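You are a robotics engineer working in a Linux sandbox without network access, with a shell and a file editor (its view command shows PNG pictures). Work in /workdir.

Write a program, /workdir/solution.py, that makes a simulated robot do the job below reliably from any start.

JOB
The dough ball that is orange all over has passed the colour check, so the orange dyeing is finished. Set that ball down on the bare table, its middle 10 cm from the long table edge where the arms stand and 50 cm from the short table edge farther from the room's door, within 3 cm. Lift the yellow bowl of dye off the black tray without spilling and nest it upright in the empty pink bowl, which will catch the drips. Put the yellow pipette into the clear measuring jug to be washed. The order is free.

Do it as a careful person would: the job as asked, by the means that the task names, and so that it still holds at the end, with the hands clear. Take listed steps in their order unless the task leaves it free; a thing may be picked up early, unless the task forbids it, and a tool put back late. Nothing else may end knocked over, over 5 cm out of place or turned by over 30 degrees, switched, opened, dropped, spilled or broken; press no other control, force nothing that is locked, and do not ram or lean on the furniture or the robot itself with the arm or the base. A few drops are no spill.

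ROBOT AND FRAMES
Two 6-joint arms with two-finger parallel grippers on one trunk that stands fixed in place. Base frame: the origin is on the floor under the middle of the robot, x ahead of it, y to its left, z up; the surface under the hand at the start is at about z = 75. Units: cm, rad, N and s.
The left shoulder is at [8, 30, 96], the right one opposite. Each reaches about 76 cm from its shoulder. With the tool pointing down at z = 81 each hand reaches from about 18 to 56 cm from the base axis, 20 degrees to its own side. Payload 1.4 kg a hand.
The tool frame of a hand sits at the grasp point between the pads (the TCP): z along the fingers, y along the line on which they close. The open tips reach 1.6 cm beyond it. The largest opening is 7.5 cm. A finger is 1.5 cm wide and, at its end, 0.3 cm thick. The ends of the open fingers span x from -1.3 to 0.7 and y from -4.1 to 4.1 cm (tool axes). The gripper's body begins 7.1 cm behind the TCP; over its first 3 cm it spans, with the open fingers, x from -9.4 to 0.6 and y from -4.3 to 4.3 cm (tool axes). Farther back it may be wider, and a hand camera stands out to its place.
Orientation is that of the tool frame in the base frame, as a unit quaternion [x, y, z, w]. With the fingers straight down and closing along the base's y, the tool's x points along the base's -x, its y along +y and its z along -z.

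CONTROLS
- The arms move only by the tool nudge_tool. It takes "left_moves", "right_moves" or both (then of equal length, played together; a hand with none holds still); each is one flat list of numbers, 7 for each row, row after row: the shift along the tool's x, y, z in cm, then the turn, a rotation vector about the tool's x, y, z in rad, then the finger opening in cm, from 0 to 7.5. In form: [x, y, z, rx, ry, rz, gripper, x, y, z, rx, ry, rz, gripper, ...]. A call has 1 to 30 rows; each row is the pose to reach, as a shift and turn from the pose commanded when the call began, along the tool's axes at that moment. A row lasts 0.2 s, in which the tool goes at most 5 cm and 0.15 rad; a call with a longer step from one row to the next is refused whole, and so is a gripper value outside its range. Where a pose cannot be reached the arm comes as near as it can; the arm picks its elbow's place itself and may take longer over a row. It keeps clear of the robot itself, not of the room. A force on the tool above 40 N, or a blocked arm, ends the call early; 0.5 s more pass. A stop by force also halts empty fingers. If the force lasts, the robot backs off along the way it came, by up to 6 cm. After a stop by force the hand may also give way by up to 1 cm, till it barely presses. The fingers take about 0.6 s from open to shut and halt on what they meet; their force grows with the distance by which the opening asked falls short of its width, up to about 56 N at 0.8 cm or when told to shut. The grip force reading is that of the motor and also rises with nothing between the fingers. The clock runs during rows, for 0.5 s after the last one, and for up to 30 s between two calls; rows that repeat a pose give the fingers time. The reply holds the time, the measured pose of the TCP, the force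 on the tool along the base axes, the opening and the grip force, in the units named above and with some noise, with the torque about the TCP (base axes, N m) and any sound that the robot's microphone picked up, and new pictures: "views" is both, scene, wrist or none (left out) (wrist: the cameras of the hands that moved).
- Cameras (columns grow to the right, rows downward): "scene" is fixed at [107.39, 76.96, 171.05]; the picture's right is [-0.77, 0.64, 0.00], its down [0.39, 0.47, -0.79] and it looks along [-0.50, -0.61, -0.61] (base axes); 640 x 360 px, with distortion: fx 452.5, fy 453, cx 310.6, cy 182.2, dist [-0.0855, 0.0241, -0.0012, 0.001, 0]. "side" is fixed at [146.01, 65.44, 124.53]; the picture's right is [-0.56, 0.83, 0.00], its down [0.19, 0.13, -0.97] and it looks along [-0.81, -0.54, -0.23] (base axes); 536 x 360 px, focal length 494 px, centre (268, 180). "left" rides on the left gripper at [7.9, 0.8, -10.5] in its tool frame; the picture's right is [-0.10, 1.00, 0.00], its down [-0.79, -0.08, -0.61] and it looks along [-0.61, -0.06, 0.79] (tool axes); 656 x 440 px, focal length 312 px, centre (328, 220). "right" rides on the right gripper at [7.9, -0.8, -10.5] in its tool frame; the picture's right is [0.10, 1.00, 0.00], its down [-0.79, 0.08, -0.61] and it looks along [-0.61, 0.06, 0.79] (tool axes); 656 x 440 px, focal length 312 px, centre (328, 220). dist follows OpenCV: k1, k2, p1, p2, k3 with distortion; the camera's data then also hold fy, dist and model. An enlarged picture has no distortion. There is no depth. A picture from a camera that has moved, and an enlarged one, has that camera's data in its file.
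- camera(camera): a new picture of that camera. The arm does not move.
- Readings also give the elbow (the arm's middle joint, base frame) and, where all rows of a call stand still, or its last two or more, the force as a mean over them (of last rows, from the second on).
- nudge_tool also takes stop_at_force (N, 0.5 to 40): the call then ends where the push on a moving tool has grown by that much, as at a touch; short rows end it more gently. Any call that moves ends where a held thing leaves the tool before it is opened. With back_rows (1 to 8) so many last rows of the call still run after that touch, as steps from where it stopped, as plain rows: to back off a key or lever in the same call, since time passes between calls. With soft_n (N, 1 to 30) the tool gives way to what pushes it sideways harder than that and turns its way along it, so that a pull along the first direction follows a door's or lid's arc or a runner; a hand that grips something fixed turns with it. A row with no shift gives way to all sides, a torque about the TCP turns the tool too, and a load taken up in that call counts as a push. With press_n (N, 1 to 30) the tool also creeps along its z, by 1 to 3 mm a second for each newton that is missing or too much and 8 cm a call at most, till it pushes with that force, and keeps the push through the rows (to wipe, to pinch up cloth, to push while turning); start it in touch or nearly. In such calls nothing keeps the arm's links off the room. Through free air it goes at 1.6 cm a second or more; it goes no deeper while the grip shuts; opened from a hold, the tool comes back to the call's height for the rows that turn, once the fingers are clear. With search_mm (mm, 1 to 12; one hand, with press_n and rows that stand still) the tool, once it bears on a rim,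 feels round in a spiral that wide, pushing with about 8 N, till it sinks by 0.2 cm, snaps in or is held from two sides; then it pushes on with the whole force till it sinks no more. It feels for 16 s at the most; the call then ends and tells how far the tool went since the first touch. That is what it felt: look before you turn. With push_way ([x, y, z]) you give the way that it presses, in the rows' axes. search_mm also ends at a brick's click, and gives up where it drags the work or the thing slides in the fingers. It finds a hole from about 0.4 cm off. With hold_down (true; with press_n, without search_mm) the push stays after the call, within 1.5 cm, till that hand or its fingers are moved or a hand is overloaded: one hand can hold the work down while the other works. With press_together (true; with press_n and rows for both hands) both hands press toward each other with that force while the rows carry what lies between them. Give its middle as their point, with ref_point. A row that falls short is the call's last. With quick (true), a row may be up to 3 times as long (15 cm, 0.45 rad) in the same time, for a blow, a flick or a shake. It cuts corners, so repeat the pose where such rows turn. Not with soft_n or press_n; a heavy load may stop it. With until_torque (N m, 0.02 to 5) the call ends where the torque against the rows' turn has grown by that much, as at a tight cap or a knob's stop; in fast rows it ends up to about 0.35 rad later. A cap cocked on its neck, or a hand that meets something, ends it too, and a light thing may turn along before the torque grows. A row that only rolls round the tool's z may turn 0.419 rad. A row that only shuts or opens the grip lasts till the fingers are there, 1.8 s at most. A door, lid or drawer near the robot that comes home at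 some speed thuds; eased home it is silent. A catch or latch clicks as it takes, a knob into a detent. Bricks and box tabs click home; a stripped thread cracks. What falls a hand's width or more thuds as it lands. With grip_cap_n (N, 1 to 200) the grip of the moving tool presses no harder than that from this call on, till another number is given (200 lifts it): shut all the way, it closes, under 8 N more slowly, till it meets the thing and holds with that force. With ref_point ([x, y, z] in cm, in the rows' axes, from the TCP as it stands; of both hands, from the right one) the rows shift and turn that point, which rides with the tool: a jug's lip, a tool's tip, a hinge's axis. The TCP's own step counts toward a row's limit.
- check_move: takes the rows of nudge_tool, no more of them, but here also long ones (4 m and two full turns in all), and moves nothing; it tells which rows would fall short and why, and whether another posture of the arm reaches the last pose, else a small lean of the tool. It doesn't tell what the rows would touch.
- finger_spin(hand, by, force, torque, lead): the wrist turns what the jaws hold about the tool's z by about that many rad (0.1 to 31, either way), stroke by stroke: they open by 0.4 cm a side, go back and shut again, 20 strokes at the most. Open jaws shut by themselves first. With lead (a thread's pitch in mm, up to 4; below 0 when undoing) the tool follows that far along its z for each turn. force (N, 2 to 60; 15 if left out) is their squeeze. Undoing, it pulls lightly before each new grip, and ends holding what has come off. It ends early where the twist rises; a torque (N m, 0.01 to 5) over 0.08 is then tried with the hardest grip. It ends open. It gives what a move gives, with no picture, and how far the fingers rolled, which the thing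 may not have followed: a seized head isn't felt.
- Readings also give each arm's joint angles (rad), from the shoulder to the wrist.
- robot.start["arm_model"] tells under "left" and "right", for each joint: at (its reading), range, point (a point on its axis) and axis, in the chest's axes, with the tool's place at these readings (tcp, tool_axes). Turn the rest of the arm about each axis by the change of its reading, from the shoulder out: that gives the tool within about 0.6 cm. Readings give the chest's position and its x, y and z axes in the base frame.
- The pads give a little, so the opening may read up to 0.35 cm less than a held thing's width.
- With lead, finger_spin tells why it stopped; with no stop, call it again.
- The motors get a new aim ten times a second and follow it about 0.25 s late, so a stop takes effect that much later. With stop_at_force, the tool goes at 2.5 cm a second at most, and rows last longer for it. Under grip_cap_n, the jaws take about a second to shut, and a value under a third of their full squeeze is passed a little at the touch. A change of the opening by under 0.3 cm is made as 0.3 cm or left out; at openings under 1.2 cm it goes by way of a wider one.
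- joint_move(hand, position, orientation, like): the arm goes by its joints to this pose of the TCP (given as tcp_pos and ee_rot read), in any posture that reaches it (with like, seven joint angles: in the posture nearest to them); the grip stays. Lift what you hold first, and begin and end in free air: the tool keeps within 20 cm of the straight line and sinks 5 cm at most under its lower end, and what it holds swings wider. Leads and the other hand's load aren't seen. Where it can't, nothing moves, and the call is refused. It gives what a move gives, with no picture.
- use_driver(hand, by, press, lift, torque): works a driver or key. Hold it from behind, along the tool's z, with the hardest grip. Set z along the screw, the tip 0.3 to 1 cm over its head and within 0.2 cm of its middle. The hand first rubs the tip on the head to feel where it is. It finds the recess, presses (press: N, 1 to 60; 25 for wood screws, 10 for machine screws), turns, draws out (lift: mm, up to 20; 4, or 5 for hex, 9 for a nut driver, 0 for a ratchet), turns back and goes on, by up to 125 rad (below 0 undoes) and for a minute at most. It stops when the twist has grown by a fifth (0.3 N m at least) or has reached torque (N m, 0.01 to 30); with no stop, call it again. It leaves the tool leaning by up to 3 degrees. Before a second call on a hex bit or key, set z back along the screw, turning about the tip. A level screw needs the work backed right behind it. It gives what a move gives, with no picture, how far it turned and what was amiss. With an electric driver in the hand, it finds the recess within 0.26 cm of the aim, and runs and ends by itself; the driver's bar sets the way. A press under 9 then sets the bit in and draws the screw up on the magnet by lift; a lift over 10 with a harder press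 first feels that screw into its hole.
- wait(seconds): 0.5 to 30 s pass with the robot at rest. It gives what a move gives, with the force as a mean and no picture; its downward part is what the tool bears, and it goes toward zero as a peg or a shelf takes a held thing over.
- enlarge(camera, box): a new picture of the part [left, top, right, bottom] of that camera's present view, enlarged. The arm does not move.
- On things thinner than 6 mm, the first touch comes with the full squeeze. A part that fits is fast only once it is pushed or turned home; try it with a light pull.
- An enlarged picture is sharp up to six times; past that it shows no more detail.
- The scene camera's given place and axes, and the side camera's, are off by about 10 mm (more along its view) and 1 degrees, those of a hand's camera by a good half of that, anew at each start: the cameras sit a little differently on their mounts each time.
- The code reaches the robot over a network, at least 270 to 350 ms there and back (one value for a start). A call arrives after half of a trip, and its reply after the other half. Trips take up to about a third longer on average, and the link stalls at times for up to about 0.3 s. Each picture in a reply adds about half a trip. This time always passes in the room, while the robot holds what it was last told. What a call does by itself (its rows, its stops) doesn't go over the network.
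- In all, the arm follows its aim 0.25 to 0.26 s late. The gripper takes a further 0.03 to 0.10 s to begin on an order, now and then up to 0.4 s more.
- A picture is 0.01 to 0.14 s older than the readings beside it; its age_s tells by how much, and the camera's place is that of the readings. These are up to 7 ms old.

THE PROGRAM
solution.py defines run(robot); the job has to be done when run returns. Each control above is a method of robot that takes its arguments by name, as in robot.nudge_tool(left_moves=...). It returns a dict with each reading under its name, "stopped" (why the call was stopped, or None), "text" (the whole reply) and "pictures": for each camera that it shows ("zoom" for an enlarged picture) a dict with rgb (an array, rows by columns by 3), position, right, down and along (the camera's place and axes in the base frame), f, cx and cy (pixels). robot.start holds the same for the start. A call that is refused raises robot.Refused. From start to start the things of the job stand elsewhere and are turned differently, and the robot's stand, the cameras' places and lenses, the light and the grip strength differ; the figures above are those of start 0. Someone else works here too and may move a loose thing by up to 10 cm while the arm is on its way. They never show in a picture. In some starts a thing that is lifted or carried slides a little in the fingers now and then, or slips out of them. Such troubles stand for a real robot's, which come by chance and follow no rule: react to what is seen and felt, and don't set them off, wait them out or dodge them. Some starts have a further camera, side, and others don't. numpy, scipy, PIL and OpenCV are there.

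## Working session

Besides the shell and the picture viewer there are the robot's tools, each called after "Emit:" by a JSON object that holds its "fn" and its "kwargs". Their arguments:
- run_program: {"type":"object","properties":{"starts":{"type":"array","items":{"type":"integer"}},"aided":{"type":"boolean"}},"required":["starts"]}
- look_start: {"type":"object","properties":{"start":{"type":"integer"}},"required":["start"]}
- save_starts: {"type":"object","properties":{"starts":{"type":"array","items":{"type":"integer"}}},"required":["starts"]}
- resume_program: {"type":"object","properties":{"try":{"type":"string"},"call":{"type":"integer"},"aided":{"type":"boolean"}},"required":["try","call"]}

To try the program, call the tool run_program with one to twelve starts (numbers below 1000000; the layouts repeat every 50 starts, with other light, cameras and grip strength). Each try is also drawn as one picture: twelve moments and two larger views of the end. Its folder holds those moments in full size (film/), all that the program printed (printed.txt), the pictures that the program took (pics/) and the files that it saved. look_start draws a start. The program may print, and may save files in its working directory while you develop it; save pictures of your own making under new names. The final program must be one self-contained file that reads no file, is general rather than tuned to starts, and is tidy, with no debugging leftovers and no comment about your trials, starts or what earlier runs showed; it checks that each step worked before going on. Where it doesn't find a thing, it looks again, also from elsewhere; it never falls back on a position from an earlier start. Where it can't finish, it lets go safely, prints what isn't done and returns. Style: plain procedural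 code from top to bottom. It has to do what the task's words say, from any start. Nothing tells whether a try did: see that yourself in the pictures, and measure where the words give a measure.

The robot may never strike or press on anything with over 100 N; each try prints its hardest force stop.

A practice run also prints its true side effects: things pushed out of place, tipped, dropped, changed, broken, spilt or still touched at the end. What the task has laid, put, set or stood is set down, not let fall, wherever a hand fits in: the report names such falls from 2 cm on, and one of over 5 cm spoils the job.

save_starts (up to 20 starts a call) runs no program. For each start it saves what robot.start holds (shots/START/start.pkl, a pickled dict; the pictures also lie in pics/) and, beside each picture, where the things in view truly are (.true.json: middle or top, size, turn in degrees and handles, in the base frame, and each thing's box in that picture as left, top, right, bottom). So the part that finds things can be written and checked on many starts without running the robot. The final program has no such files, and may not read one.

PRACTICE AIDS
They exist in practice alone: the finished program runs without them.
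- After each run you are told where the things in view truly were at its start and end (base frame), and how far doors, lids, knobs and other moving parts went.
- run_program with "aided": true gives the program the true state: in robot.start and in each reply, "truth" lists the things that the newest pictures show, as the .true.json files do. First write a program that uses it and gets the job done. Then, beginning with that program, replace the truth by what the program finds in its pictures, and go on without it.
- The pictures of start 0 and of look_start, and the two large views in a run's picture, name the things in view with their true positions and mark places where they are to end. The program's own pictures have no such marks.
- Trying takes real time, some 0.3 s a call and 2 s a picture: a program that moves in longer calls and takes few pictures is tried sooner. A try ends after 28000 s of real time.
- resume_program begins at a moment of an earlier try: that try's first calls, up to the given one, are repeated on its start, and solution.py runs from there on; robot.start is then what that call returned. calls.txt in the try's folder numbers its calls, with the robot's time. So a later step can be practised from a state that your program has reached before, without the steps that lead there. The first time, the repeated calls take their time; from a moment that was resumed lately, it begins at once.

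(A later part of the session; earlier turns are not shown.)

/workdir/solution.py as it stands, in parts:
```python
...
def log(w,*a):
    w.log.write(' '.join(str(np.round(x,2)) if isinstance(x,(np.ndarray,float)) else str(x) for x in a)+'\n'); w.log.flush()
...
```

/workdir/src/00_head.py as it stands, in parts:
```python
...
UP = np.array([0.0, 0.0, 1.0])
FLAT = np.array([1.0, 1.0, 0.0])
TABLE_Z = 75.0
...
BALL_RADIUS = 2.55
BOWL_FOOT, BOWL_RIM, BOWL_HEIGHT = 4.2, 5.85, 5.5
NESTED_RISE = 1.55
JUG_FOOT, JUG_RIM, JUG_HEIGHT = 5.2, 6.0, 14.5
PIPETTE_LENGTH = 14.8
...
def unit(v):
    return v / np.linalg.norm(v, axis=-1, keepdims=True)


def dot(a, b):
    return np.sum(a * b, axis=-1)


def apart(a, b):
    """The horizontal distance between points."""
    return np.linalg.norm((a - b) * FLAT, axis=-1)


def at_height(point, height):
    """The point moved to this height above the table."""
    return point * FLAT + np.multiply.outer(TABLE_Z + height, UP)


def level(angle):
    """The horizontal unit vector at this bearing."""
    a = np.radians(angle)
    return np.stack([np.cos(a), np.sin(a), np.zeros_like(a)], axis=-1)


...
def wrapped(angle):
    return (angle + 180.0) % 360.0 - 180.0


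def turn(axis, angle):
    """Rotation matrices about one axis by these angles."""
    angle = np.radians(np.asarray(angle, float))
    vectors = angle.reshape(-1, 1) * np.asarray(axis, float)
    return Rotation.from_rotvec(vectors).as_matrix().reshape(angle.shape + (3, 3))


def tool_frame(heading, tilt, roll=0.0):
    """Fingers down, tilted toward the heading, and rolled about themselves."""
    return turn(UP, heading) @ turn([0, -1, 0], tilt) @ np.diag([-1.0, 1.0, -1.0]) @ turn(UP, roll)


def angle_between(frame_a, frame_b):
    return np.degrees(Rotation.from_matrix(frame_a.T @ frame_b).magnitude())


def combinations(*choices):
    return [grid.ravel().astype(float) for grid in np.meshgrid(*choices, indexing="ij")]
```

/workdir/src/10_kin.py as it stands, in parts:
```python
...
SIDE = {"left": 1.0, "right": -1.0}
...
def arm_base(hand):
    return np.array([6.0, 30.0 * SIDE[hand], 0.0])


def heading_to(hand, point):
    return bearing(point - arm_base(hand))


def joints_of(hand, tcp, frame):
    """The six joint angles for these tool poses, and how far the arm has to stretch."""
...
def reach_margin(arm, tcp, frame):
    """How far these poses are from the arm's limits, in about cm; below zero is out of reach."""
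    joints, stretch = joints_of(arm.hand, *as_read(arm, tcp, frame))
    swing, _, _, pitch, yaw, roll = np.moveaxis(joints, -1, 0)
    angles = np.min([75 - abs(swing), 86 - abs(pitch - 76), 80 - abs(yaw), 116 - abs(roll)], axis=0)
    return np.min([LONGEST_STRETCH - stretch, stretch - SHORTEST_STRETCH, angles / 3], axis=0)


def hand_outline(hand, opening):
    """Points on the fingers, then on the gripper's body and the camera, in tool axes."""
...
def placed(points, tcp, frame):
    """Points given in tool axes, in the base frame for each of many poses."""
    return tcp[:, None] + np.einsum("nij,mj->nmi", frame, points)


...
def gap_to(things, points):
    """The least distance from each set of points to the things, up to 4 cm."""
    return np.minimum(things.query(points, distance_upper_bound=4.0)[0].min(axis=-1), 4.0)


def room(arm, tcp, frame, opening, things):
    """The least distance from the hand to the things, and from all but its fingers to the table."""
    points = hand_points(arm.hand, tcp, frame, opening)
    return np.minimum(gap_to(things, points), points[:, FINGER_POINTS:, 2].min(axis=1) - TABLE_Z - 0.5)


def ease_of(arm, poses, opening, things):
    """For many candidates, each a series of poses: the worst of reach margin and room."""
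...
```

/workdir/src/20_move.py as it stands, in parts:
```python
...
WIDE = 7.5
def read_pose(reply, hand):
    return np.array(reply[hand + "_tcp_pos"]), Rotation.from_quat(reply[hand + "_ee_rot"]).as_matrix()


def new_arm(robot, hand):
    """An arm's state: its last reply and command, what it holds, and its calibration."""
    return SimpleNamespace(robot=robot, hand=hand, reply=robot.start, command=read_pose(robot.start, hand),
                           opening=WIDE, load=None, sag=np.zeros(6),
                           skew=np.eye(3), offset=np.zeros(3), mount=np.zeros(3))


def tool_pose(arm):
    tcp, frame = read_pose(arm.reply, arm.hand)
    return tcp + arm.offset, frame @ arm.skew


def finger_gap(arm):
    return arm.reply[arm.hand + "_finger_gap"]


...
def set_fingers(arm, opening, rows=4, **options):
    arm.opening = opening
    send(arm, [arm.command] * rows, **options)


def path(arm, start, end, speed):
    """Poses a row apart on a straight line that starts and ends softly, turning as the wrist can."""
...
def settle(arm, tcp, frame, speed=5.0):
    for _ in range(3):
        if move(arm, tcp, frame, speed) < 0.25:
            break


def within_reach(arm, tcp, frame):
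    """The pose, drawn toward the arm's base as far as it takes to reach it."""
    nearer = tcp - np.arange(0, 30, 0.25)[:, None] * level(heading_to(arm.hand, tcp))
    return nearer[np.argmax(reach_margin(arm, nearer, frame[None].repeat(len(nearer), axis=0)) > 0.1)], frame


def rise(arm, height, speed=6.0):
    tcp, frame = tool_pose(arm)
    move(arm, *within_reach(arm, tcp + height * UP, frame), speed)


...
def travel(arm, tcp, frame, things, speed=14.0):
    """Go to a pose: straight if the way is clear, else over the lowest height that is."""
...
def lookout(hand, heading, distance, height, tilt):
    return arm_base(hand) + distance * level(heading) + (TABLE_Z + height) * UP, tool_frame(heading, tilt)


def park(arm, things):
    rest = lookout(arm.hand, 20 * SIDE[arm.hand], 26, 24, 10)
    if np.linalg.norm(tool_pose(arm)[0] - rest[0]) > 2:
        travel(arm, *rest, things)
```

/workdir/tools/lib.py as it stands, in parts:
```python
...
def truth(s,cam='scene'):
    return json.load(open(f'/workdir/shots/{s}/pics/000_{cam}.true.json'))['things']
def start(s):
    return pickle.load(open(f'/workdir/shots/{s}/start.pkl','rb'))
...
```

```bash
cd /workdir; 
cat > src/40_plan.py <<'P'
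# ---------------------------------------------------------------- planning

LEAST_EASE, ENOUGH_EASE = 0.6, 2.0
HOVER = 7.0
PIPETTE_OPENING, BOWL_OPENING = 3.0, 3.0
PINCH_DEPTH = 1.6


def ring(middle, radius, height):
    return middle + radius * level(np.arange(0, 360, 35 / radius)) + height * UP


def outline_of(name, thing):
    """Points on a thing's surface."""
    if name == "ball":
        return np.vstack([ring(thing.middle, BALL_RADIUS * np.cos(a), 0.93 * BALL_RADIUS * np.sin(a))
                          for a in np.linspace(-1.4, 1.4, 11)])
    if name == "pipette":
        return thing.middle + np.linspace(-0.5, 0.5, 25)[:, None] * PIPETTE_LENGTH * level(thing.heading)
    foot, rim, height = (JUG_FOOT, JUG_RIM, JUG_HEIGHT) if name == "jug" else (BOWL_FOOT, BOWL_RIM, BOWL_HEIGHT)
    wall = [ring(thing.middle, foot + s * (rim - foot), s * height) for s in np.linspace(0, 1, int(height) + 2)]
    spout = [ring(thing.middle, rim + 1.2, height - 0.3)] if name == "jug" else []
    return np.vstack(wall + spout)


def obstacles(w, *left_out):
    """All that stands on the table, but for the named things."""
    return cKDTree(np.vstack([w.clutter] + [outline_of(name, thing) for name, thing in w.things.items()
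                                            if name not in left_out]))


def inside_edge(w, points):
    return dot(points - w.corner, w.inward)


def table_spots(w, step):
    """A grid over the part of the table that lies before the robot."""
    inward, along = combinations(np.arange(4.0, 24.0, step), np.arange(-36.0, 36.0, step))
    return w.corner + inward[:, None] * w.inward + (along - dot(w.corner, w.along))[:, None] * w.along


def options(**columns):
    return SimpleNamespace(**columns)


def ball_grasps(arm, middle):
    swerve, tilt = combinations(np.arange(-60, 61, 10), np.arange(10, 51, 5))
    frame = tool_frame(heading_to(arm.hand, middle) + swerve, tilt)
    return options(tcp=middle - frame @ [-0.3, 0.0, 0.3], frame=frame, opening=WIDE,
                   cost=0.012 * tilt + 0.003 * abs(swerve))


def bowl_grasps(arm, middle):
    """Pinches of the near rim, the fingers along the wall."""
    swerve, extra, lean, roll = combinations(np.arange(-90, 91, 15), [0, 4, 8, 12], np.arange(-40, 41, 10), [-90, 90])
    heading = heading_to(arm.hand, middle) + swerve
    slope = np.degrees(np.arctan2(BOWL_RIM - BOWL_FOOT, BOWL_HEIGHT))
    frame = tool_frame(heading, slope + extra, roll) @ turn([0, 1, 0], lean)
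    tips = middle + BOWL_HEIGHT * UP - (BOWL_RIM - 0.1) * level(heading) + PINCH_DEPTH * tool_frame(heading, slope)[..., 2]
    return options(tcp=tips - frame @ [0.0, 0.0, 1.6], frame=frame, opening=BOWL_OPENING,
                   cost=0.05 * extra + 0.012 * abs(lean) + 0.001 * abs(swerve))


def stem_poses(hand, point, heading, tilt, lean):
    """Fingertips on the table astride the stem, tilted along it toward the heading and leaning across it."""
    frame = turn(UP, heading) @ turn([1, 0, 0], lean) @ tool_frame(180, -tilt)
    tips = placed(hand_outline(hand, 0.8)[:6], np.zeros((len(frame), 3)), frame)
    return at_height(point - frame @ [-0.4, 0.0, 1.2], -tips[..., 2].min(axis=1)), frame


def carrying_grasps(arm, pipette):
    """Grasps of the pipette's stem near its balance point."""
    flip, tilt, lean = combinations([0, 180], np.arange(-50, 31, 5), [-10, -5, 0, 5, 10])
    tcp, frame = stem_poses(arm.hand, pipette.middle, pipette.heading + flip, tilt, lean)
    return options(tcp=tcp, frame=frame, opening=PIPETTE_OPENING, cost=0.01 * abs(tilt) + 0.05 * abs(lean))


def hanging_grasps(arm, middle, heading, tilt, lean):
    """Grasps near the pipette's thin end, from which the bulb hangs down once the hand is tilted."""
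    tcp, frame = stem_poses(arm.hand, middle - 3.6 * level(heading), heading, tilt, lean)
    return options(tcp=tcp, frame=frame, opening=PIPETTE_OPENING, cost=0.04 * (35 - tilt) + 0.05 * abs(lean))


def grasp_ease(arm, grasps, things):
    poses = [(grasps.tcp, grasps.frame), (grasps.tcp + HOVER * UP, grasps.frame)]
    return np.minimum(ease_of(arm, poses, grasps.opening, things), ENOUGH_EASE)


def plan_transfer(w, arm, name, grasps, places, things):
    """The best pair of a grasp and a place for this arm, or None if no pair will do."""
    thing, spin = w.things[name], turn(UP, places.turn)
    take, plan = grasp_ease(arm, grasps, things), None
    for i in np.argsort(grasps.cost - take):
        if take[i] < LEAST_EASE or plan and take[i] - grasps.cost[i] - places.cost.min() < plan.score + 0.1:
            continue
        puts = options(tcp=places.middle + spin @ (grasps.tcp[i] - thing.middle), frame=spin @ grasps.frame[i],
                       opening=grasps.opening)
        ease = np.minimum(grasp_ease(arm, puts, things), take[i])
        score = ease - grasps.cost[i] - places.cost
        j = np.argmax(np.where(ease < LEAST_EASE, -np.inf, score))
        if ease[j] >= LEAST_EASE and (plan is None or score[j] > plan.score):
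            plan = SimpleNamespace(arm=arm, thing=thing, tcp=grasps.tcp[i], frame=grasps.frame[i], score=score[j],
                                   opening=grasps.opening, place=places.middle[j], turn=places.turn[j])
    return plan


def best_of(plans):
    return max(filter(None, plans), key=lambda plan: plan.score, default=None)


def round_places(middles, cost=0.0):
    """Places for a round thing, which may be set down turned any way."""
    middles = np.atleast_2d(middles)
    index, angle = combinations(np.arange(len(middles)), np.arange(-90, 91, 15))
    index = index.astype(int)
    return options(middle=middles[index], turn=angle, cost=np.resize(cost, len(middles))[index] + 0.002 * abs(angle))


def plan_ball(w):
    """Straight to the ball's place if an arm reaches both, else to a free spot nearer to that place."""
    ball, things = w.things["ball"], obstacles(w, "ball")
    goal = at_height(w.target, 0.93 * BALL_RADIUS)
    spots = at_height(table_spots(w, 3.0), 0.93 * BALL_RADIUS)
    spots = spots[(gap_to(things, at_height(spots, 1.0)[:, None]) > 3.9) & (inside_edge(w, spots) > 6)]
    spots = spots[apart(spots, goal) < apart(ball.middle, goal) - 8]
    cost = 0.04 * np.max([apart(spots, arm_base(hand)) for hand in SIDE], axis=0)
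    for places in (round_places(goal), round_places(spots[np.argsort(cost)[:12]], np.sort(cost)[:12])):
        plan = len(places.turn) and best_of(plan_transfer(w, arm, "ball", ball_grasps(arm, ball.middle), places, things)
                                            for arm in w.arms)
        if plan:
            return plan
    return None


def plan_bowl(w):
    places = round_places(w.things["pink"].middle + NESTED_RISE * UP)
    things = obstacles(w, "yellow", "pink")
    return best_of(plan_transfer(w, arm, "yellow", bowl_grasps(arm, w.things["yellow"].middle), places, things)
                   for arm in w.arms)


def plan_insertion(w, arm, end, axis):
    """How to stand a held pipette in the jug, given its lower end and its axis in tool axes."""
    jug, things = w.things["jug"].middle, obstacles(w, "pipette")
    swerve, tilt, ahead, short = combinations(np.arange(-20, 21, 10), np.arange(25, 76, 5), np.arange(-4, 3.1), [0, 0.7, 1.4, 2.5])
    heading = heading_to(arm.hand, jug) + swerve
    frame = tool_frame(heading, tilt)
    low = at_height(jug + ahead[:, None] * level(heading), 0.6 + short)
    tcp = low - frame @ end
    ease = ease_of(arm, [(tcp, frame)], 2.4, things)
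    wall = np.minimum(JUG_RIM - apart(low - PIPETTE_LENGTH * frame @ axis, jug), JUG_FOOT - abs(ahead)) - 0.6
    ease = np.minimum(ease, wall)
    score = np.minimum(ease, 1.8) - 0.3 * short - 0.002 * abs(swerve) + 0.5 * (frame @ axis)[:, 2]
    for i in np.argsort(-score)[:60]:
        frames = tool_frame(heading[i], tilt[i] + np.arange(0, 46, 5))
        above = at_height(jug + min(ahead[i], 0) / 2 * level(heading[i]), JUG_HEIGHT + 2.5) - frames @ end
        for k in np.flatnonzero((reach_margin(arm, above, frames) > 0.5) & (ease[i] > LEAST_EASE)):
            way = [np.array(part) for part in zip(*path(arm, (above[k], frames[k]), (tcp[i], frame[i]), 12.0))]
            if room(arm, *way, 2.4, things).min() > ease[i] - 0.3 and reach_margin(arm, *way).min() > 0:
                return SimpleNamespace(above=(above[k], frames[k]), inside=(tcp[i], frame[i]), score=score[i])
    return None


def plan_washing(w, arm):
    """A grasp of the pipette with which this arm can stand it in the jug."""
    pipette = w.things["pipette"]
    tilt, lean = combinations(np.arange(15, 36, 5), [-10, -5, 0, 5, 10])
    grasps = hanging_grasps(arm, pipette.middle, np.full(len(tilt), pipette.heading), tilt, lean)
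    ease = grasp_ease(arm, grasps, obstacles(w, "pipette"))
    i = np.argmax(np.where(ease < 1.0, -np.inf, ease - grasps.cost))
    axis = level(pipette.heading)
    end = (pipette.middle + PIPETTE_LENGTH / 2 * axis - grasps.tcp[i]) @ grasps.frame[i]
    if ease[i] < 1.0 or plan_insertion(w, arm, end, axis @ grasps.frame[i]) is None:
        return None
    return SimpleNamespace(arm=arm, thing=pipette, tcp=grasps.tcp[i], frame=grasps.frame[i],
                           opening=grasps.opening, end=end, axis=axis @ grasps.frame[i])


def plan_relaying(w, washer):
    """How to lay the pipette where the washing arm can take it the right way."""
    pipette, things = w.things["pipette"], obstacles(w, "pipette")
    spots = table_spots(w, 2.0)
    index, heading = combinations(np.arange(len(spots)), np.arange(0, 360, 10))
    middle = at_height(spots[index.astype(int)], pipette.middle[2] - TABLE_Z)
    body = middle[:, None] + np.linspace(-0.5, 0.5, 9)[:, None] * PIPETTE_LENGTH * level(heading)[:, None]
    free = np.minimum(gap_to(things, body) - 1.0, inside_edge(w, body).min(axis=1))
    middle, heading, free = middle[free > 1.2], heading[free > 1.2], free[free > 1.2]
    ease = grasp_ease(washer, hanging_grasps(washer, middle, heading, np.full(len(heading), 25.0), 0 * heading), things)
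    cost = 0.02 * apart(middle, pipette.middle) - 0.5 * np.minimum(free, 3.0) - ease
    good = [i for i in np.argsort(cost) if ease[i] > 1.5][:150]
    if not good:
        return None
    places = options(middle=middle[good], turn=wrapped(heading[good] - pipette.heading), cost=cost[good])
    return best_of(plan_transfer(w, arm, "pipette", carrying_grasps(arm, pipette), places, things) for arm in w.arms)


P
cat > src/30_truth.py <<'P'
# ---------------------------------------------------------------- truth stubs
NAMES = {'all-orange dough ball': 'ball', 'yellow pipette': 'pipette', 'measuring jug': 'jug'}
def true_things(truth):
    out = {}
    for t in truth:
        n = NAMES.get(t['name']); c = np.array(t['centre'], float)
        if t['name'] == 'plastic bowl': n = 'yellow' if t['size'][0] > 11.75 else 'pink'
        if n is None: continue
        if n == 'jug': c = at_height(c - 1.5 * level(float(t['yaw'])), 0.0)
        if n in ('yellow', 'pink'): c = c - 2.72 * UP
        out[n] = SimpleNamespace(middle=c, heading=float(t['yaw']) if n == 'pipette' else 0.0, tilt=0.0)
    return out
def true_clutter(o):
    V = np.array([(72,-12),(58,3),(55.5,10),(54.7,17),(55,23),(56.3,29.5),(70,45)], float) + o[:2]; out = []
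    for a, b in zip(V, V[1:]):
        n = unit(np.array([b[1]-a[1], a[0]-b[0]]))
        for t in np.arange(0, 1, 0.6/np.linalg.norm(b-a)):
            for d, z in ((0,76),(0,77.2),(0,78.3),(.7,79),(1.5,79.2),(2.3,78.8),(3,77.7),(3.7,76.5)): out.append([*(a+t*(b-a)+d*n), z])
    balls = [outline_of('ball', SimpleNamespace(middle=np.array(c)+o)) for c in ((70.5,22,77.4),(72.5,13.2,77.4),(73,2.1,77.6),(77.2,14.9,77.5))]
    return np.vstack([out, *balls, np.array([(50.1,7.9,75.7),(51.3,9.8,75.7),(59.4,-4.1,75.7),(50.8,18.2,75.5)]) + o])
def true_world(w, truth):
    o = (np.array([t for t in truth if t['name'] == 'craft table'][0]['centre']) - [102, 20, 0]) * FLAT
    w.corner, w.inward, w.along = np.array([40, -72, 75.]) + o, np.array([1., 0, 0]), np.array([0, 1., 0])
    w.target = w.corner + 10 * w.inward + 50 * w.along; w.clutter = true_clutter(o); w.things.update(true_things(truth))
SURVEY = {"right": [(-35, 28, 25, 10), (0, 27, 27, 8), (35, 32, 27, 10), (25, 44, 25, 15), (-5, 42, 25, 15)],
          "left": [(10, 27, 25, 8), (-30, 32, 27, 10), (-22, 44, 25, 15), (5, 42, 25, 15)]}
def survey(w):
    true_world(w, w.arms[0].robot.start['truth'])
    for arm in w.arms: rise(arm, 9, 10)
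    for arm in w.arms:
        for spec in SURVEY[arm.hand]:
            move(arm, *lookout(arm.hand, *spec), 14); see(w, arm, 'ball')
        park(arm, obstacles(w))
    return True
def see(w, arm, name, held=False):
    r = arm.robot.camera(camera=arm.hand); seen = true_things(r['truth'])
    if 'pipette' in seen and name != 'pipette': del seen['pipette']
    w.things.update(seen)
    return name in seen
P
cat > src/50_job.py <<'P'
# ---------------------------------------------------------------- the job

BALL_GRIP, PIPETTE_GRIP, BOWL_TOUCH, FULL_GRIP = 4.5, 10.0, 6.0, 200.0


def look_at(w, name, point=None):
    """Bring the nearer hand's camera over a place and look for a thing there."""
    point = w.things[name].middle if point is None else point
    arm = min(w.arms, key=lambda arm: apart(point, arm_base(arm.hand)))
    make_way(w, arm)
    distance = apart(point, arm_base(arm.hand))
    pose = lookout(arm.hand, heading_to(arm.hand, point), max(distance - 14, 24), 21, 12)
    travel(arm, *within_reach(arm, *pose), obstacles(w))
    return see(w, arm, name)


def make_way(w, arm):
    for other in w.arms:
        if other is not arm:
            park(other, obstacles(w))


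def close_in(w, name, plan, heights):
    """Come down on a thing, looking again from each height; the grasp as last seen, or None if it has gone."""
    arm, tcp, frame = plan.arm, plan.tcp, plan.frame
    make_way(w, arm)
    for height in heights:
        arm.opening = WIDE if height > HOVER else plan.opening
        travel(arm, *within_reach(arm, tcp + height * UP, frame), obstacles(w), 14.0 if height > HOVER else 6.0)
        if not see(w, arm, name):
            return None
        thing = w.things[name]
        turned = wrapped(thing.heading - plan.thing.heading)
        if apart(thing.middle, plan.thing.middle) > 2.0 or abs(turned) > 12:
            rise(arm, max(HOVER - height, 0))
            return None
        tcp, frame = thing.middle + turn(UP, turned) @ (plan.tcp - plan.thing.middle), turn(UP, turned) @ plan.frame
    return tcp, frame


def take_hold(w, name, arm):
    """Note how a thing that has just been gripped sits in the hand."""
    tcp, frame = tool_pose(arm)
    arm.load = (outline_of(name, w.things[name]) - tcp) @ frame
    return (w.things[name].middle - tcp) @ frame


def let_go(arm, opening):
    set_fingers(arm, opening, 5)
    arm.load = None


def take_pipette(w, plan):
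    arm = plan.arm
    grasp = close_in(w, "pipette", plan, (9.0, 3.5))
    if grasp is None:
        return None
    tcp, frame = grasp
    settle(arm, tcp + 1.2 * UP, frame)
    move(arm, tcp - 0.6 * UP, frame, 2.0, touching=True)
    set_fingers(arm, 0.0, 7, grip_cap_n=PIPETTE_GRIP)
    take_hold(w, "pipette", arm)
    grasp = tool_pose(arm)
    rise(arm, 4.0)
    see(w, arm, "ball")
    if finger_gap(arm) < 0.25:
        let_go(arm, plan.opening)
        return None
    return grasp


def relay_pipette(w, plan):
    arm, grasp = plan.arm, take_pipette(w, plan)
    if grasp is None:
        return
    spin = turn(UP, plan.turn + plan.thing.heading - w.things["pipette"].heading)
    tcp, frame = plan.place + spin @ (grasp[0] - w.things["pipette"].middle), spin @ grasp[1]
    travel(arm, tcp + 4 * UP, frame, obstacles(w, "pipette"), 10.0)
    settle(arm, tcp + 1.2 * UP, frame)
    move(arm, tcp - 0.3 * UP, frame, 2.0, touching=True)
    let_go(arm, plan.opening)
    w.things["pipette"] = SimpleNamespace(middle=plan.place, heading=plan.thing.heading + plan.turn)
    rise(arm, HOVER)


def wash_pipette(w, plan):
    arm = plan.arm
    if take_pipette(w, plan) is None:
        return
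    look_at(w, "jug")
    way = plan_insertion(w, arm, plan.end, plan.axis)
    travel(arm, *way.above, obstacles(w, "pipette"), 10.0)
    settle(arm, *way.above)
    see(w, arm, "jug")
    move(arm, *way.inside, 5.0)
    arm.robot.camera(camera="scene"); see(w, arm, "jug")
    let_go(arm, 2.4)
    arm.robot.camera(camera="scene"); see(w, arm, "jug")
    move(arm, *way.above, 6.0)
    arm.opening = WIDE
    del w.things["pipette"]
    look_at(w, "jug")
    return True


def do_pipette(w):
    for _ in range(5):
        washer = min(w.arms, key=lambda arm: apart(w.things["jug"].middle, arm_base(arm.hand)))
        plan = plan_washing(w, washer)
        if plan:
            if wash_pipette(w, plan):
                return True
        else:
            plan = plan_relaying(w, washer)
            if plan is None:
                return False
            relay_pipette(w, plan)
        look_at(w, "pipette")
    return False


def move_ball(w, plan):
    arm = plan.arm
    grasp = close_in(w, "ball", plan, (9.0, 4.5))
    if grasp is None:
        return
    settle(arm, *grasp, 4.0)
    set_fingers(arm, 0.0, 8, grip_cap_n=BALL_GRIP)
    held = take_hold(w, "ball", arm)
    frame = turn(UP, plan.turn) @ grasp[1]
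    tcp = plan.place - frame @ held
    rise(arm, 3.0, 4.0)
    see(w, arm, "ball")
    travel(arm, tcp + 3 * UP, frame, obstacles(w, "ball"), 9.0)
    see(w, arm, "ball")
    if finger_gap(arm) > 3.5:
        settle(arm, tcp + 1.2 * UP, frame)
        move(arm, tcp - 0.3 * UP, frame, 2.0, touching=True)
    let_go(arm, WIDE)
    rise(arm, HOVER)
    see(w, arm, "ball")


def do_ball(w):
    for _ in range(6):
        if apart(w.things["ball"].middle, w.target) < 1.2:
            return True
        plan = plan_ball(w)
        if plan is None:
            return False
        move_ball(w, plan)
        look_at(w, "ball")
    return False


def move_bowl(w, plan):
    arm = plan.arm
    grasp = close_in(w, "yellow", plan, (9.0, 4.0))
    if grasp is None:
        return
    settle(arm, *grasp, 3.0)
    set_fingers(arm, 0.0, 8, grip_cap_n=BOWL_TOUCH)
    set_fingers(arm, 0.0, 4, grip_cap_n=FULL_GRIP)
    rise(arm, 1.5, 2.0)
    see(w, arm, "yellow")
    held = take_hold(w, "yellow", arm)
    frame = turn(UP, plan.turn) @ grasp[1]
    travel(arm, w.things["pink"].middle + (BOWL_HEIGHT + 2) * UP - frame @ held, frame, obstacles(w, "yellow"), 6.0)
    for height in (BOWL_HEIGHT + 2, 4.0):
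        see(w, arm, "yellow")
        held = take_hold(w, "yellow", arm)
        settle(arm, w.things["pink"].middle + height * UP - frame @ held, frame, 3.0)
    see(w, arm, "yellow")
    held = take_hold(w, "yellow", arm)
    move(arm, w.things["pink"].middle + NESTED_RISE * UP - frame @ held, frame, 2.0, touching=True)
    see(w, arm, "yellow"); arm.robot.camera(camera="scene")
    let_go(arm, 2.0)
    tcp, frame = tool_pose(arm)
    move(arm, tcp - 3 * frame[:, 2], frame, 3.0)
    rise(arm, 5.0)


def do_bowl(w):
    for _ in range(4):
        look_at(w, "pink")
        if apart(w.things["yellow"].middle, w.things["pink"].middle) < 1.0:
            return True
        plan = plan_bowl(w)
        if plan is None:
            return False
        move_bowl(w, plan)
    return False


def run(robot):
    w = SimpleNamespace(arms=[new_arm(robot, hand) for hand in SIDE], things={})
    survey(w)
    print(do_pipette(w), do_ball(w), do_bowl(w))
    for arm in w.arms:
        park(arm, obstacles(w))
P
cat > src/90_dev.py <<'P'


# ---------------------------------------------------------------- development wrapper
import pickle, sys, time, traceback
class Spy:
    def __init__(s, robot):
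        s.r = robot; s.start = robot.start; s.Refused = robot.Refused; s.n = 0; s.keep = []; s.log = open('log.txt', 'w'); s.t = {}; s.w = None
        s.note(robot.start)
    def say(s, *a):
        s.log.write(' '.join(str(np.round(x, 2)) if isinstance(x, (np.ndarray, float)) else str(x) for x in a) + '\n'); s.log.flush()
    def note(s, r):
        for t in r.get('truth', []):
            n = t['name']; c = np.array(t['centre'], float)
            if n == 'plastic bowl': n = 'yellow' if t['size'][0] > 11.75 else 'pink'
            if n not in ('yellow', 'pink', 'all-orange dough ball', 'yellow pipette', 'measuring jug'): continue
            if n not in s.t or np.linalg.norm(s.t[n] - c) > 0.25: s.say('      TRUE', n, c, t.get('yaw'), t.get('tilt') or '', t['size'] if n in s.t else ''); s.t[n] = c
    def __getattr__(s, name):
        def call(**kw):
            chain = '>'.join(f.name for f in traceback.extract_stack()[:-1] if f.filename.endswith('solution.py') and f.name not in ('run', 'send', 'follow'))
            r = getattr(s.r, name)(**kw); s.n += 1
            hand = 'left' if 'left_moves' in kw or kw.get('camera') == 'left' else 'right'
            if name == 'nudge_tool':
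                rows = np.reshape(kw[hand + '_moves'], (-1, 7)); P, R = read_pose(r, hand); q, D = joints_of(hand, P, R)
                extra = [l for l in r['text'].split('\n') if not l.startswith(('time', 'left', 'right', 'chest'))]
                s.say(s.n, r['time'], hand[0], chain, len(rows), P, 'D%.1f' % D, 'tilt%.0f' % np.degrees(np.arccos(-R[2, 2])), 'roll%.0f' % q[5], 'F', np.round(r[hand + '_force']).astype(int), 'gap', r[hand + '_finger_gap'], r[hand + '_grasp_force'], r['stopped'] or '', extra or '')
            else: s.say(s.n, r.get('time'), name, kw.get('camera'), chain)
            s.note(r)
            if r.get('pictures'):
                s.keep.append(dict({k: v for k, v in r.items() if k != 'pictures'}, n=s.n, chain=chain, pictures={c: {k: v for k, v in p.items() if k != 'rgb'} for c, p in r['pictures'].items()}))
            return r
        return call
_run, _move = run, move
def move(arm, tcp, frame, *a, **k):
    miss = _move(arm, tcp, frame, *a, **k); P, R = tool_pose(arm)
    arm.robot.say('         miss', P - tcp, '%.1f' % angle_between(R, frame), 'sag', np.round(arm.sag, 1)); return miss
def _spy_on(name):
    f = globals()[name]
    def g(w, *a, **k):
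        t = time.process_time(); p = f(w, *a, **k); say = w.arms[0].robot.say
        d = p and {k: (v.hand if k == 'arm' else np.round(v, 2)) for k, v in vars(p).items() if k in ('arm', 'tcp', 'score', 'place', 'turn')}
        say('   PLAN', name, '%.1fs' % (time.process_time() - t), d); return p
    globals()[name] = g
for _n in ('plan_ball', 'plan_bowl', 'plan_washing', 'plan_relaying', 'plan_insertion'): _spy_on(_n)
def run(robot):
    np.set_printoptions(suppress=True); spy = Spy(robot)
    try: _run(spy)
    finally: pickle.dump(spy.keep, open('log.pkl', 'wb'))
P
cat > tools/build.sh <<'P'
#!/bin/sh
cd /workdir/src
case "$1" in
 truth) cat 00_head.py 10_kin.py 20_move.py 30_truth.py 40_plan.py 50_job.py 90_dev.py > ../solution.py;;
 dev) cat 00_head.py 10_kin.py 20_move.py 30_see.py 40_plan.py 50_job.py 90_dev.py > ../solution.py;;
 final) cat 00_head.py 10_kin.py 20_move.py 30_see.py 40_plan.py 50_job.py > ../solution.py;;
esac
python3 -m py_compile ../solution.py && wc -l ../solution.py
P
chmod +x tools/build.sh; tools/build.sh truth
cat > tools/plans.py <<'P'
import sys,time; sys.path.insert(0,'/workdir/tools')
import lib, numpy as np
np.set_printoptions(precision=1,suppress=True,linewidth=200)
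for f in ('00_head','10_kin','20_move','30_truth','40_plan'): exec(open(f'/workdir/src/{f}.py').read())
def world(s):
    st=lib.start(s); robot=SimpleNamespace(start=st)
    w=SimpleNamespace(arms=[new_arm(robot,h) for h in SIDE],things={})
    T=[]
    for c in ('scene','left','right'): T+=lib.truth(s,c)
    true_world(w,T); return w
def tl(F): return round(np.degrees(np.arccos(-F[2,2])))
if __name__=='__main__':
  for s in map(int,sys.argv[1:]):
    w=world(s); t=time.time()
    if len(w.things)<5: print(s,'missing',list(w.things)); continue
    p=w.things['pipette']; out=f'{s} off {w.corner[:2]-[40,-72]} pip {p.middle[:2]} {p.heading:.0f}: '
    pl=plan_washing(w,w.arms[1])
    if not pl:
        r=plan_relaying(w,w.arms[1])
        if r:
            out+=f'relay {r.arm.hand[0]} t{tl(r.frame)} {r.place[:2]} {wrapped(p.heading+r.turn):.0f} s{r.score:.1f} '
            w.things['pipette']=SimpleNamespace(middle=r.place,heading=p.heading+r.turn); pl=plan_washing(w,w.arms[1])
        else: out+='NO RELAY '
    if pl:
        i=plan_insertion(w,pl.arm,pl.end,pl.axis); low=i.inside[0]+i.inside[1]@pl.end
        out+=f'wash t{tl(pl.frame)} in t{tl(i.inside[1])}/{tl(i.above[1])} low{low-w.things["jug"].middle} s{i.score:.1f}'
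    else: out+='NO WASH'
    out+=f' ({time.time()-t:.1f}s)'; t=time.time(); del w.things['pipette']
    for k in range(3):
        b=plan_ball(w)
        if not b: out+=' NO BALL'; break
        out+=f' | ball {b.arm.hand[0]} t{tl(b.frame)} {b.place[:2]} s{b.score:.1f}'; w.things['ball']=SimpleNamespace(middle=b.place,heading=0)
        if apart(b.place,w.target)<0.1: break
    out+=f' ({time.time()-t:.1f}s)'; t=time.time()
    b=plan_bowl(w); out+=f' | bowl t{tl(b.frame)} turn{b.turn:.0f} s{b.score:.1f}' if b else ' NO BOWL'
    print(out+f' ({time.time()-t:.1f}s)',flush=True)
P
python3 tools/plans.py $(seq 0 39)
```

```text
814 ../solution.py
0 off [0. 0.] pip [45.   7.3] -90: relay l t15 [50.  2.] -30 s5.1 wash t30 in t35/50 low[-3.  -0.5  0.6] s1.1 (0.6s) | ball l t50 [ 50. -22.] s0.3 (0.0s) | bowl t19 turn15 s1.6 (0.0s)
1 off [0. 5.] pip [41.3  0.4] -89: relay r t0 [ 46. -10.] -70 s5.3 wash t30 in t35/50 low[-2.9 -0.8  0.6] s1.1 (0.5s) | ball l t45 [ 50. -17.] s1.1 (0.0s) | bowl t26 turn0 s1.7 (0.1s)
2 off [-5.  5.] pip [40.   6.6] 88: relay l t0 [41.  6.] 100 s5.5 wash t30 in t35/40 low[-2.9 -0.8  0.6] s1.1 (0.6s) | ball l t45 [ 45. -17.] s1.2 (0.0s) | bowl t17 turn0 s2.0 (0.1s)
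3 off [0. 0.] pip [42.1 -6.1] 84: wash t30 in t35/50 low[-3.  -0.5  0.6] s1.1 (0.3s) | ball l t50 [ 50. -22.] s0.3 (0.0s) | bowl t19 turn15 s1.6 (0.0s)
4 off [0. 0.] pip [ 47.2 -11.1] -65: wash t30 in t35/50 low[-3.  -0.5  0.6] s1.1 (0.3s) | ball l t50 [ 50. -22.] s0.3 (0.0s) | bowl t19 turn15 s1.6 (0.0s)
5 off [ 0. -5.] pip [ 46.6 -12.1] 69: relay r t0 [ 46. -12.] -70 s5.5 wash t30 in t35/45 low[-3.  -0.3  0.6] s1.1 (0.5s) | ball l t30 [47.  0.] s-0.5 | ball r t20 [ 50. -27.] s1.7 (0.1s) | bowl t34 turn0 s1.6 (0.1s)
6 off [5. 0.] pip [50.3  3.6] 88: relay l t15 [51.  4.] 100 s5.3 wash t30 in t50/55 low[1.  0.2 1.3] s1.1 (0.4s) | ball l t40 [52.  0.] s-0.9 | ball r t20 [ 55. -22.] s1.7 (0.1s) | bowl t43 turn0 s1.5 (0.0s)
7 off [5. 0.] pip [53.3 -3.6] -88: relay r t15 [ 49. -14.] 90 s5.1 wash t30 in t50/55 low[1.  0.2 1.3] s1.1 (0.4s) | ball l t40 [52.  0.] s-0.9 | ball r t20 [ 55. -22.] s1.7 (0.1s) | bowl t43 turn0 s1.5 (0.0s)
8 off [0. 0.] pip [49.5 -4.5] 61: relay r t10 [50. -6.] -50 s5.4 wash t30 in t35/50 low[-3.  -0.5  0.6] s1.1 (0.5s) | ball l t50 [ 50. -22.] s0.3 (0.0s) | bowl t19 turn15 s1.6 (0.0s)
9 off [0. 0.] pip [46.7 -9.3] -68: wash t30 in t35/50 low[-3.  -0.5  0.6] s1.1 (0.3s) | ball l t50 [ 50. -22.] s0.3 (0.0s) | bowl t19 turn15 s1.6 (0.0s)
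10 off [0. 0.] pip [45.   3.8] 104: wash t30 in t35/50 low[-3.  -0.5  0.6] s1.1 (0.3s) | ball l t50 [ 50. -22.] s0.3 (0.0s) | bowl t19 turn15 s1.6 (0.0s)
11 off [-5. -5.] pip [38.9 -7.9] 100: wash t35 in t35/40 low[-2.  -0.2  0.6] s1.3 (0.3s) | ball l t25 [42.  0.] s-0.4 | ball r t20 [ 45. -27.] s1.7 (0.2s) | bowl t17 turn15 s2.0 (0.1s)
12 off [0. 5.] pip [46.8  4.9] 141: relay l t5 [46.  6.] 100 s5.4 wash t25 in t40/50 low[-2.9 -0.8  1.3] s0.9 (0.5s) | ball l t45 [ 50. -17.] s1.1 (0.0s) | bowl t26 turn0 s1.7 (0.0s)
13 off [0. 0.] pip [44.   9.9] -46: relay l t15 [50.  2.] -30 s5.1 wash t30 in t35/50 low[-3.  -0.5  0.6] s1.1 (0.5s) | ball l t50 [ 50. -22.] s0.3 (0.0s) | bowl t19 turn15 s1.6 (0.0s)
14 off [-5.  0.] pip [40.6 -7. ] -121: relay r t0 [41. -6.] -70 s5.5 wash t25 in t40/40 low[-2.9 -0.6  1.3] s0.9 (0.6s) | ball l t45 [ 45. -22.] s1.1 (0.0s) | bowl t17 turn0 s2.0 (0.1s)
15 off [0. 5.] pip [42.1 13.8] 107: wash t30 in t35/50 low[-2.9 -0.8  0.6] s1.1 (0.2s) | ball l t45 [ 50. -17.] s0.8 (0.0s) | bowl t26 turn0 s1.7 (0.1s)
16 off [-5.  0.] pip [36.8 10. ] 81: relay l t0 [41.  6.] 110 s5.4 wash t30 in t35/40 low[-2.9 -0.6  0.6] s1.1 (0.6s) | ball l t45 [ 45. -22.] s0.7 (0.0s) | bowl t17 turn0 s2.0 (0.1s)
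17 off [ 0. -5.] pip [40.7 -3.2] 87: wash t35 in t35/45 low[-2.  -0.2  0.6] s1.3 (0.3s) | ball l t30 [47.  0.] s-0.5 | ball r t20 [ 50. -27.] s1.7 (0.1s) | bowl t34 turn0 s1.6 (0.1s)
18 off [5. 0.] pip [50.5 10.7] -77: relay l t25 [53. -4.] -40 s4.2 wash t30 in t50/55 low[1.  0.2 1.3] s1.1 (0.4s) | ball l t40 [52.  0.] s-1.1 | ball r t20 [ 55. -22.] s1.7 (0.1s) | bowl t43 turn0 s1.5 (0.0s)
19 off [-5.  0.] pip [45.9 -8.7] 105: relay r t10 [43. -8.] -70 s5.3 wash t30 in t35/40 low[-2.9 -0.6  0.6] s1.1 (0.6s) | ball l t45 [ 45. -22.] s0.7 (0.0s) | bowl t17 turn0 s2.0 (0.1s)
20 off [0. 0.] pip [44.1  2.4] 110: wash t30 in t35/50 low[-3.  -0.5  0.6] s1.1 (0.3s) | ball l t50 [ 50. -22.] s-0.0 (0.0s) | bowl t19 turn15 s1.6 (0.1s)
21 off [0. 5.] pip [45.9  1.5] 178: relay l t5 [46.  6.] 110 s5.4 wash t25 in t40/50 low[-2.9 -0.8  1.3] s0.9 (0.5s) | ball l t45 [ 50. -17.] s1.1 (0.0s) | bowl t26 turn0 s1.7 (0.1s)
22 off [5. 0.] pip [48.1 -7.5] 105: wash t30 in t50/55 low[1.  0.2 1.3] s1.1 (0.2s) | ball l t45 [52.  0.] s-1.2 | ball r t20 [ 55. -22.] s1.7 (0.1s) | bowl t43 turn0 s1.5 (0.0s)
23 off [0. 0.] pip [42.5 -7.3] -110: relay r t0 [ 46. -10.] -70 s5.4 wash t30 in t35/50 low[-3.  -0.5  0.6] s1.1 (0.5s) | ball l t50 [ 50. -22.] s0.3 (0.0s) | bowl t19 turn15 s1.6 (0.0s)
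24 off [ 0. -5.] pip [43.1 -7.2] 104: wash t15 in t55/55 low[-2.  -0.2  3.1] s0.6 (0.3s) | ball l t30 [47.  0.] s-0.6 | ball r t20 [ 50. -27.] s1.7 (0.1s) | bowl t34 turn0 s1.6 (0.1s)
25 off [5. 5.] pip [48.9  3.2] 134: relay l t10 [49.  6.] 100 s5.2 wash t30 in t50/60 low[1.  0.2 1.3] s1.1 (0.4s) | ball l t50 [ 55. -17.] s0.5 (0.0s) | bowl t43 turn0 s1.5 (0.0s)
26 off [-5.  5.] pip [41.4 -1.3] 78: relay r t0 [43. -2.] -50 s5.5 wash t30 in t35/40 low[-2.9 -0.8  0.6] s1.1 (0.6s) | ball l t40 [ 45. -17.] s0.8 (0.0s) | bowl t17 turn0 s2.0 (0.1s)
27 off [-5. -5.] pip [ 45.3 -14.9] 102: relay r t0 [ 43. -14.] -80 s5.5 wash t30 in t35/40 low[-3.  -0.3  0.6] s1.1 (0.6s) | ball l t25 [42.  0.] s-0.4 | ball r t20 [ 45. -27.] s1.7 (0.2s) | bowl t17 turn30 s1.9 (0.1s)
28 off [0. 0.] pip [44.8 -5.3] -87: wash t18 in t55/55 low[-2.  -0.3  3.1] s0.6 (0.3s) | ball l t50 [ 50. -22.] s0.3 (0.0s) | bowl t19 turn15 s1.6 (0.0s)
29 off [-5.  5.] pip [37.3 -8.3] 88: wash t30 in t35/40 low[-2.9 -0.8  0.6] s1.1 (0.3s) | ball l t45 [ 45. -17.] s1.2 (0.0s) | bowl t17 turn0 s2.0 (0.1s)
30 off [5. 5.] pip [48.5 13.6] -121: relay l t0 [49. 10.] 100 s5.3 wash t30 in t50/60 low[1.  0.2 1.3] s1.1 (0.4s) | ball l t50 [ 55. -17.] s0.5 (0.0s) | bowl t43 turn0 s1.5 (0.0s)
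31 off [0. 5.] pip [41.9 -7.9] -83: wash t15 in t55/55 low[-1.9 -0.5  3.1] s0.6 (0.3s) | ball l t45 [ 50. -17.] s1.1 (0.0s) | bowl t26 turn0 s1.7 (0.0s)
32 off [-5.  0.] pip [39.9 -9.6] 92: wash t30 in t35/40 low[-2.9 -0.6  0.6] s1.1 (0.3s) | ball l t45 [ 45. -22.] s1.1 (0.0s) | bowl t17 turn0 s2.0 (0.1s)
33 off [0. 0.] pip [46.  -8.1] 110: wash t25 in t40/50 low[-3.  -0.5  1.3] s0.9 (0.3s) | ball l t50 [ 50. -22.] s0.3 (0.0s) | bowl t19 turn15 s1.6 (0.0s)
34 off [5. 5.] pip [51.6  7.4] -108: relay l t0 [49. 10.] 100 s5.3 wash t30 in t50/60 low[1.  0.2 1.3] s1.1 (0.4s) | ball l t50 [ 55. -17.] s0.5 (0.0s) | bowl t43 turn0 s1.5 (0.0s)
35 off [ 0. -5.] pip [43.9 -5.3] 114: wash t15 in t55/55 low[-2.  -0.2  3.1] s0.6 (0.3s) | ball l t30 [47.  0.] s-0.5 | ball r t20 [ 50. -27.] s1.7 (0.1s) | bowl t34 turn0 s1.6 (0.1s)
36 off [-5.  0.] pip [39.6  8.9] 109: wash t30 in t35/40 low[-2.9 -0.6  0.6] s1.1 (0.3s) | ball l t45 [ 45. -22.] s1.1 (0.0s) | bowl t17 turn0 s2.0 (0.1s)
37 off [-5.  0.] pip [ 46.2 -10.4] -90: wash t16 in t55/55 low[-2.  -0.4  3.1] s0.6 (0.3s) | ball l t45 [ 45. -22.] s0.7 (0.0s) | bowl t17 turn0 s2.0 (0.1s)/workdir/tools/plans.py:11: RuntimeWarning: invalid value encountered in arccos
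  def tl(F): return round(np.degrees(np.arccos(-F[2,2])))
Traceback (most recent call last):
  File "/workdir/tools/plans.py", line 21, in <module>
    out+=f'relay {r.arm.hand[0]} t{tl(r.frame)} {r.place[:2]} {wrapped(p.heading+r.turn):.0f} s{r.score:.1f} '
                                   ~~^^^^^^^^^
  File "/workdir/tools/plans.py", line 11, in tl
    def tl(F): return round(np.degrees(np.arccos(-F[2,2])))
                      ~~~~~^^^^^^^^^^^^^^^^^^^^^^^^^^^^^^^^
ValueError: cannot convert float NaN to integer
```

```bash
cd /workdir; sed -i 's/def tl(F): return round(np.degrees(np.arccos(-F\[2,2\])))/def tl(F): return round(np.degrees(np.arccos(min(1,-F[2,2]))))/' tools/plans.py; sed -i 's/tilt, lean = combinations(np.arange(15, 36, 5), \[-10, -5, 0, 5, 10\])/tilt, lean = combinations([25, 30, 35], [-10, -5, 0, 5, 10])/' src/40_plan.py; tools/build.sh truth
```

```text
814 ../solution.py
```

Emit:
{"fn": "run_program", "kwargs": {"starts": [0,6], "aided": true}}

```text
start 0: the program ran to its end; ended at 283 s after 120 calls; force stops 0; side effects: none; picture: runs/007_start0/film.png
truly, at the start (base frame, cm): all-orange dough ball middle [63.0, 20.0, 77.7], turned 90.0 degrees; craft table middle [102.0, 20.0, 37.5], turned 90.0 degrees; plastic bowl middle [66.0, 9.0, 78.0], turned 90.0 degrees; plastic bowl middle [46.2, 30.7, 77.7], turned 88.0 degrees; yellow pipette middle [45.0, 7.3, 75.5], turned -90.0 degrees; measuring jug middle [65.5, -20.0, 82.2], turned 0.0 degrees; scrap of dried leaf middle [50.8, 18.2, 75.2], turned 90.0 degrees; dark dried chickpea middle [51.3, 9.8, 75.3], turned 90.0 degrees; dark dried chickpea middle [50.1, 7.9, 75.4], turned 90.0 degrees; steel mixing bowl middle [57.0, -54.0, 80.2], turned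 90.0 degrees; yellow pipette bulb middle [45.4, 1.9, 75.7], slid to -0.0 (shut 0.0, open 0.6); orange-dotted dough ball middle [70.5, 22.0, 77.4], turned 90.0 degrees; dark dried chickpea middle [59.4, -4.1, 75.4], turned 90.0 degrees; lid middle [47.5, 67.0, 86.1], turned 98.0 degrees; orange-flecked dough ball middle [72.5, 13.2, 77.4], turned 90.0 degrees; dye bottle middle [47.5, 67.0, 80.8], turned 98.0 degrees
truly, at the end (base frame, cm): all-orange dough ball middle [50.5, -21.5, 77.4], turned 29.0 degrees; craft table middle [102.0, 20.0, 37.5], turned 90.0 degrees; plastic bowl middle [46.8, 30.7, 79.5], turned 92.0 degrees; plastic bowl middle [46.8, 30.7, 77.7], turned 86.0 degrees; yellow pipette middle [64.6, -20.1, 81.1], turned -174.0 degrees; measuring jug middle [65.5, -20.0, 82.2], turned 0.0 degrees; lid middle [47.5, 67.0, 86.1], turned 98.0 degrees; steel mixing bowl middle [57.0, -54.0, 80.2], turned 90.0 degrees; scrap of dried leaf middle [50.8, 18.2, 75.2], turned 90.0 degrees; dye bottle middle [47.5, 67.0, 80.8], turned 98.0 degrees; dark dried chickpea middle [50.1, 7.9, 75.4], turned 90.0 degrees
truly, parts that move: yellow pipette bulb slides from 0 (shut) to 6 (open) mm: -0 at the start, -0 to -0 on the way, -0 at the end; kitchen scale tare button slides from 0 (shut) to 2 (open) mm: -0 at the start, -0 to -0 on the way, -0 at the end
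True True True

start 6: the program ran to its end; ended at 381 s after 145 calls; force stops 0; side effects: none; picture: runs/007_start6/film.png
truly, at the start (base frame, cm): all-orange dough ball middle [68.0, 20.0, 77.7], turned 90.0 degrees; craft table middle [107.0, 20.0, 37.5], turned 90.0 degrees; plastic bowl middle [71.0, 9.0, 78.0], turned 90.0 degrees; plastic bowl middle [50.8, 32.9, 77.7], turned 112.0 degrees; yellow pipette middle [50.3, 3.6, 75.5], turned 88.0 degrees; measuring jug middle [70.5, -20.0, 82.2], turned 0.0 degrees; scrap of dried leaf middle [55.8, 18.2, 75.2], turned 90.0 degrees; yellow pipette bulb middle [50.1, 9.0, 75.7], slid to -0.0 (shut 0.0, open 0.6); dark dried chickpea middle [55.1, 7.9, 75.4], turned 90.0 degrees; steel mixing bowl middle [62.0, -54.0, 80.2], turned 90.0 degrees; dark dried chickpea middle [64.4, -4.1, 75.4], turned 90.0 degrees; orange-dotted dough ball middle [75.5, 22.0, 77.4], turned 90.0 degrees; dye bottle middle [52.5, 67.0, 80.8], turned 98.0 degrees; orange-flecked dough ball middle [77.5, 13.2, 77.4], turned 90.0 degrees; split dough ball middle [82.1, 28.1, 77.4], turned 90.0 degrees; kitchen scale middle [82.0, -34.5, 75.9], turned 94.0 degrees
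truly, at the end (base frame, cm): all-orange dough ball middle [55.2, -21.9, 77.4], turned 74.0 degrees; craft table middle [107.0, 20.0, 37.5], turned 90.0 degrees; plastic bowl middle [61.8, 64.0, 77.7], turned 82.0 degrees; plastic bowl middle [50.8, 32.9, 77.7], turned 112.0 degrees; yellow pipette middle [71.8, -19.4, 82.4], turned -170.0 degrees; measuring jug middle [70.5, -20.0, 82.2], turned 0.0 degrees; lid middle [52.3, 66.8, 86.1], turned 98.0 degrees; steel mixing bowl middle [62.0, -54.0, 80.2], turned 90.0 degrees; dye bottle middle [52.3, 66.8, 80.8], turned 98.0 degrees; scrap of dried leaf middle [55.8, 18.2, 75.2], turned 90.0 degrees; lid middle [53.7, 73.8, 86.1], turned 80.0 degrees
truly, parts that move: yellow pipette bulb slides from 0 (shut) to 6 (open) mm: -0 at the start, -0 to -0 on the way, -0 at the end; kitchen scale tare button slides from 0 (shut) to 2 (open) mm: -0 at the start, -0 to -0 on the way, -0 at the end; spray bottle trigger turns from 0 (shut) to 20 (open) degrees: -0 at the start, -0 to -0 on the way, -0 at the end
True True False
```

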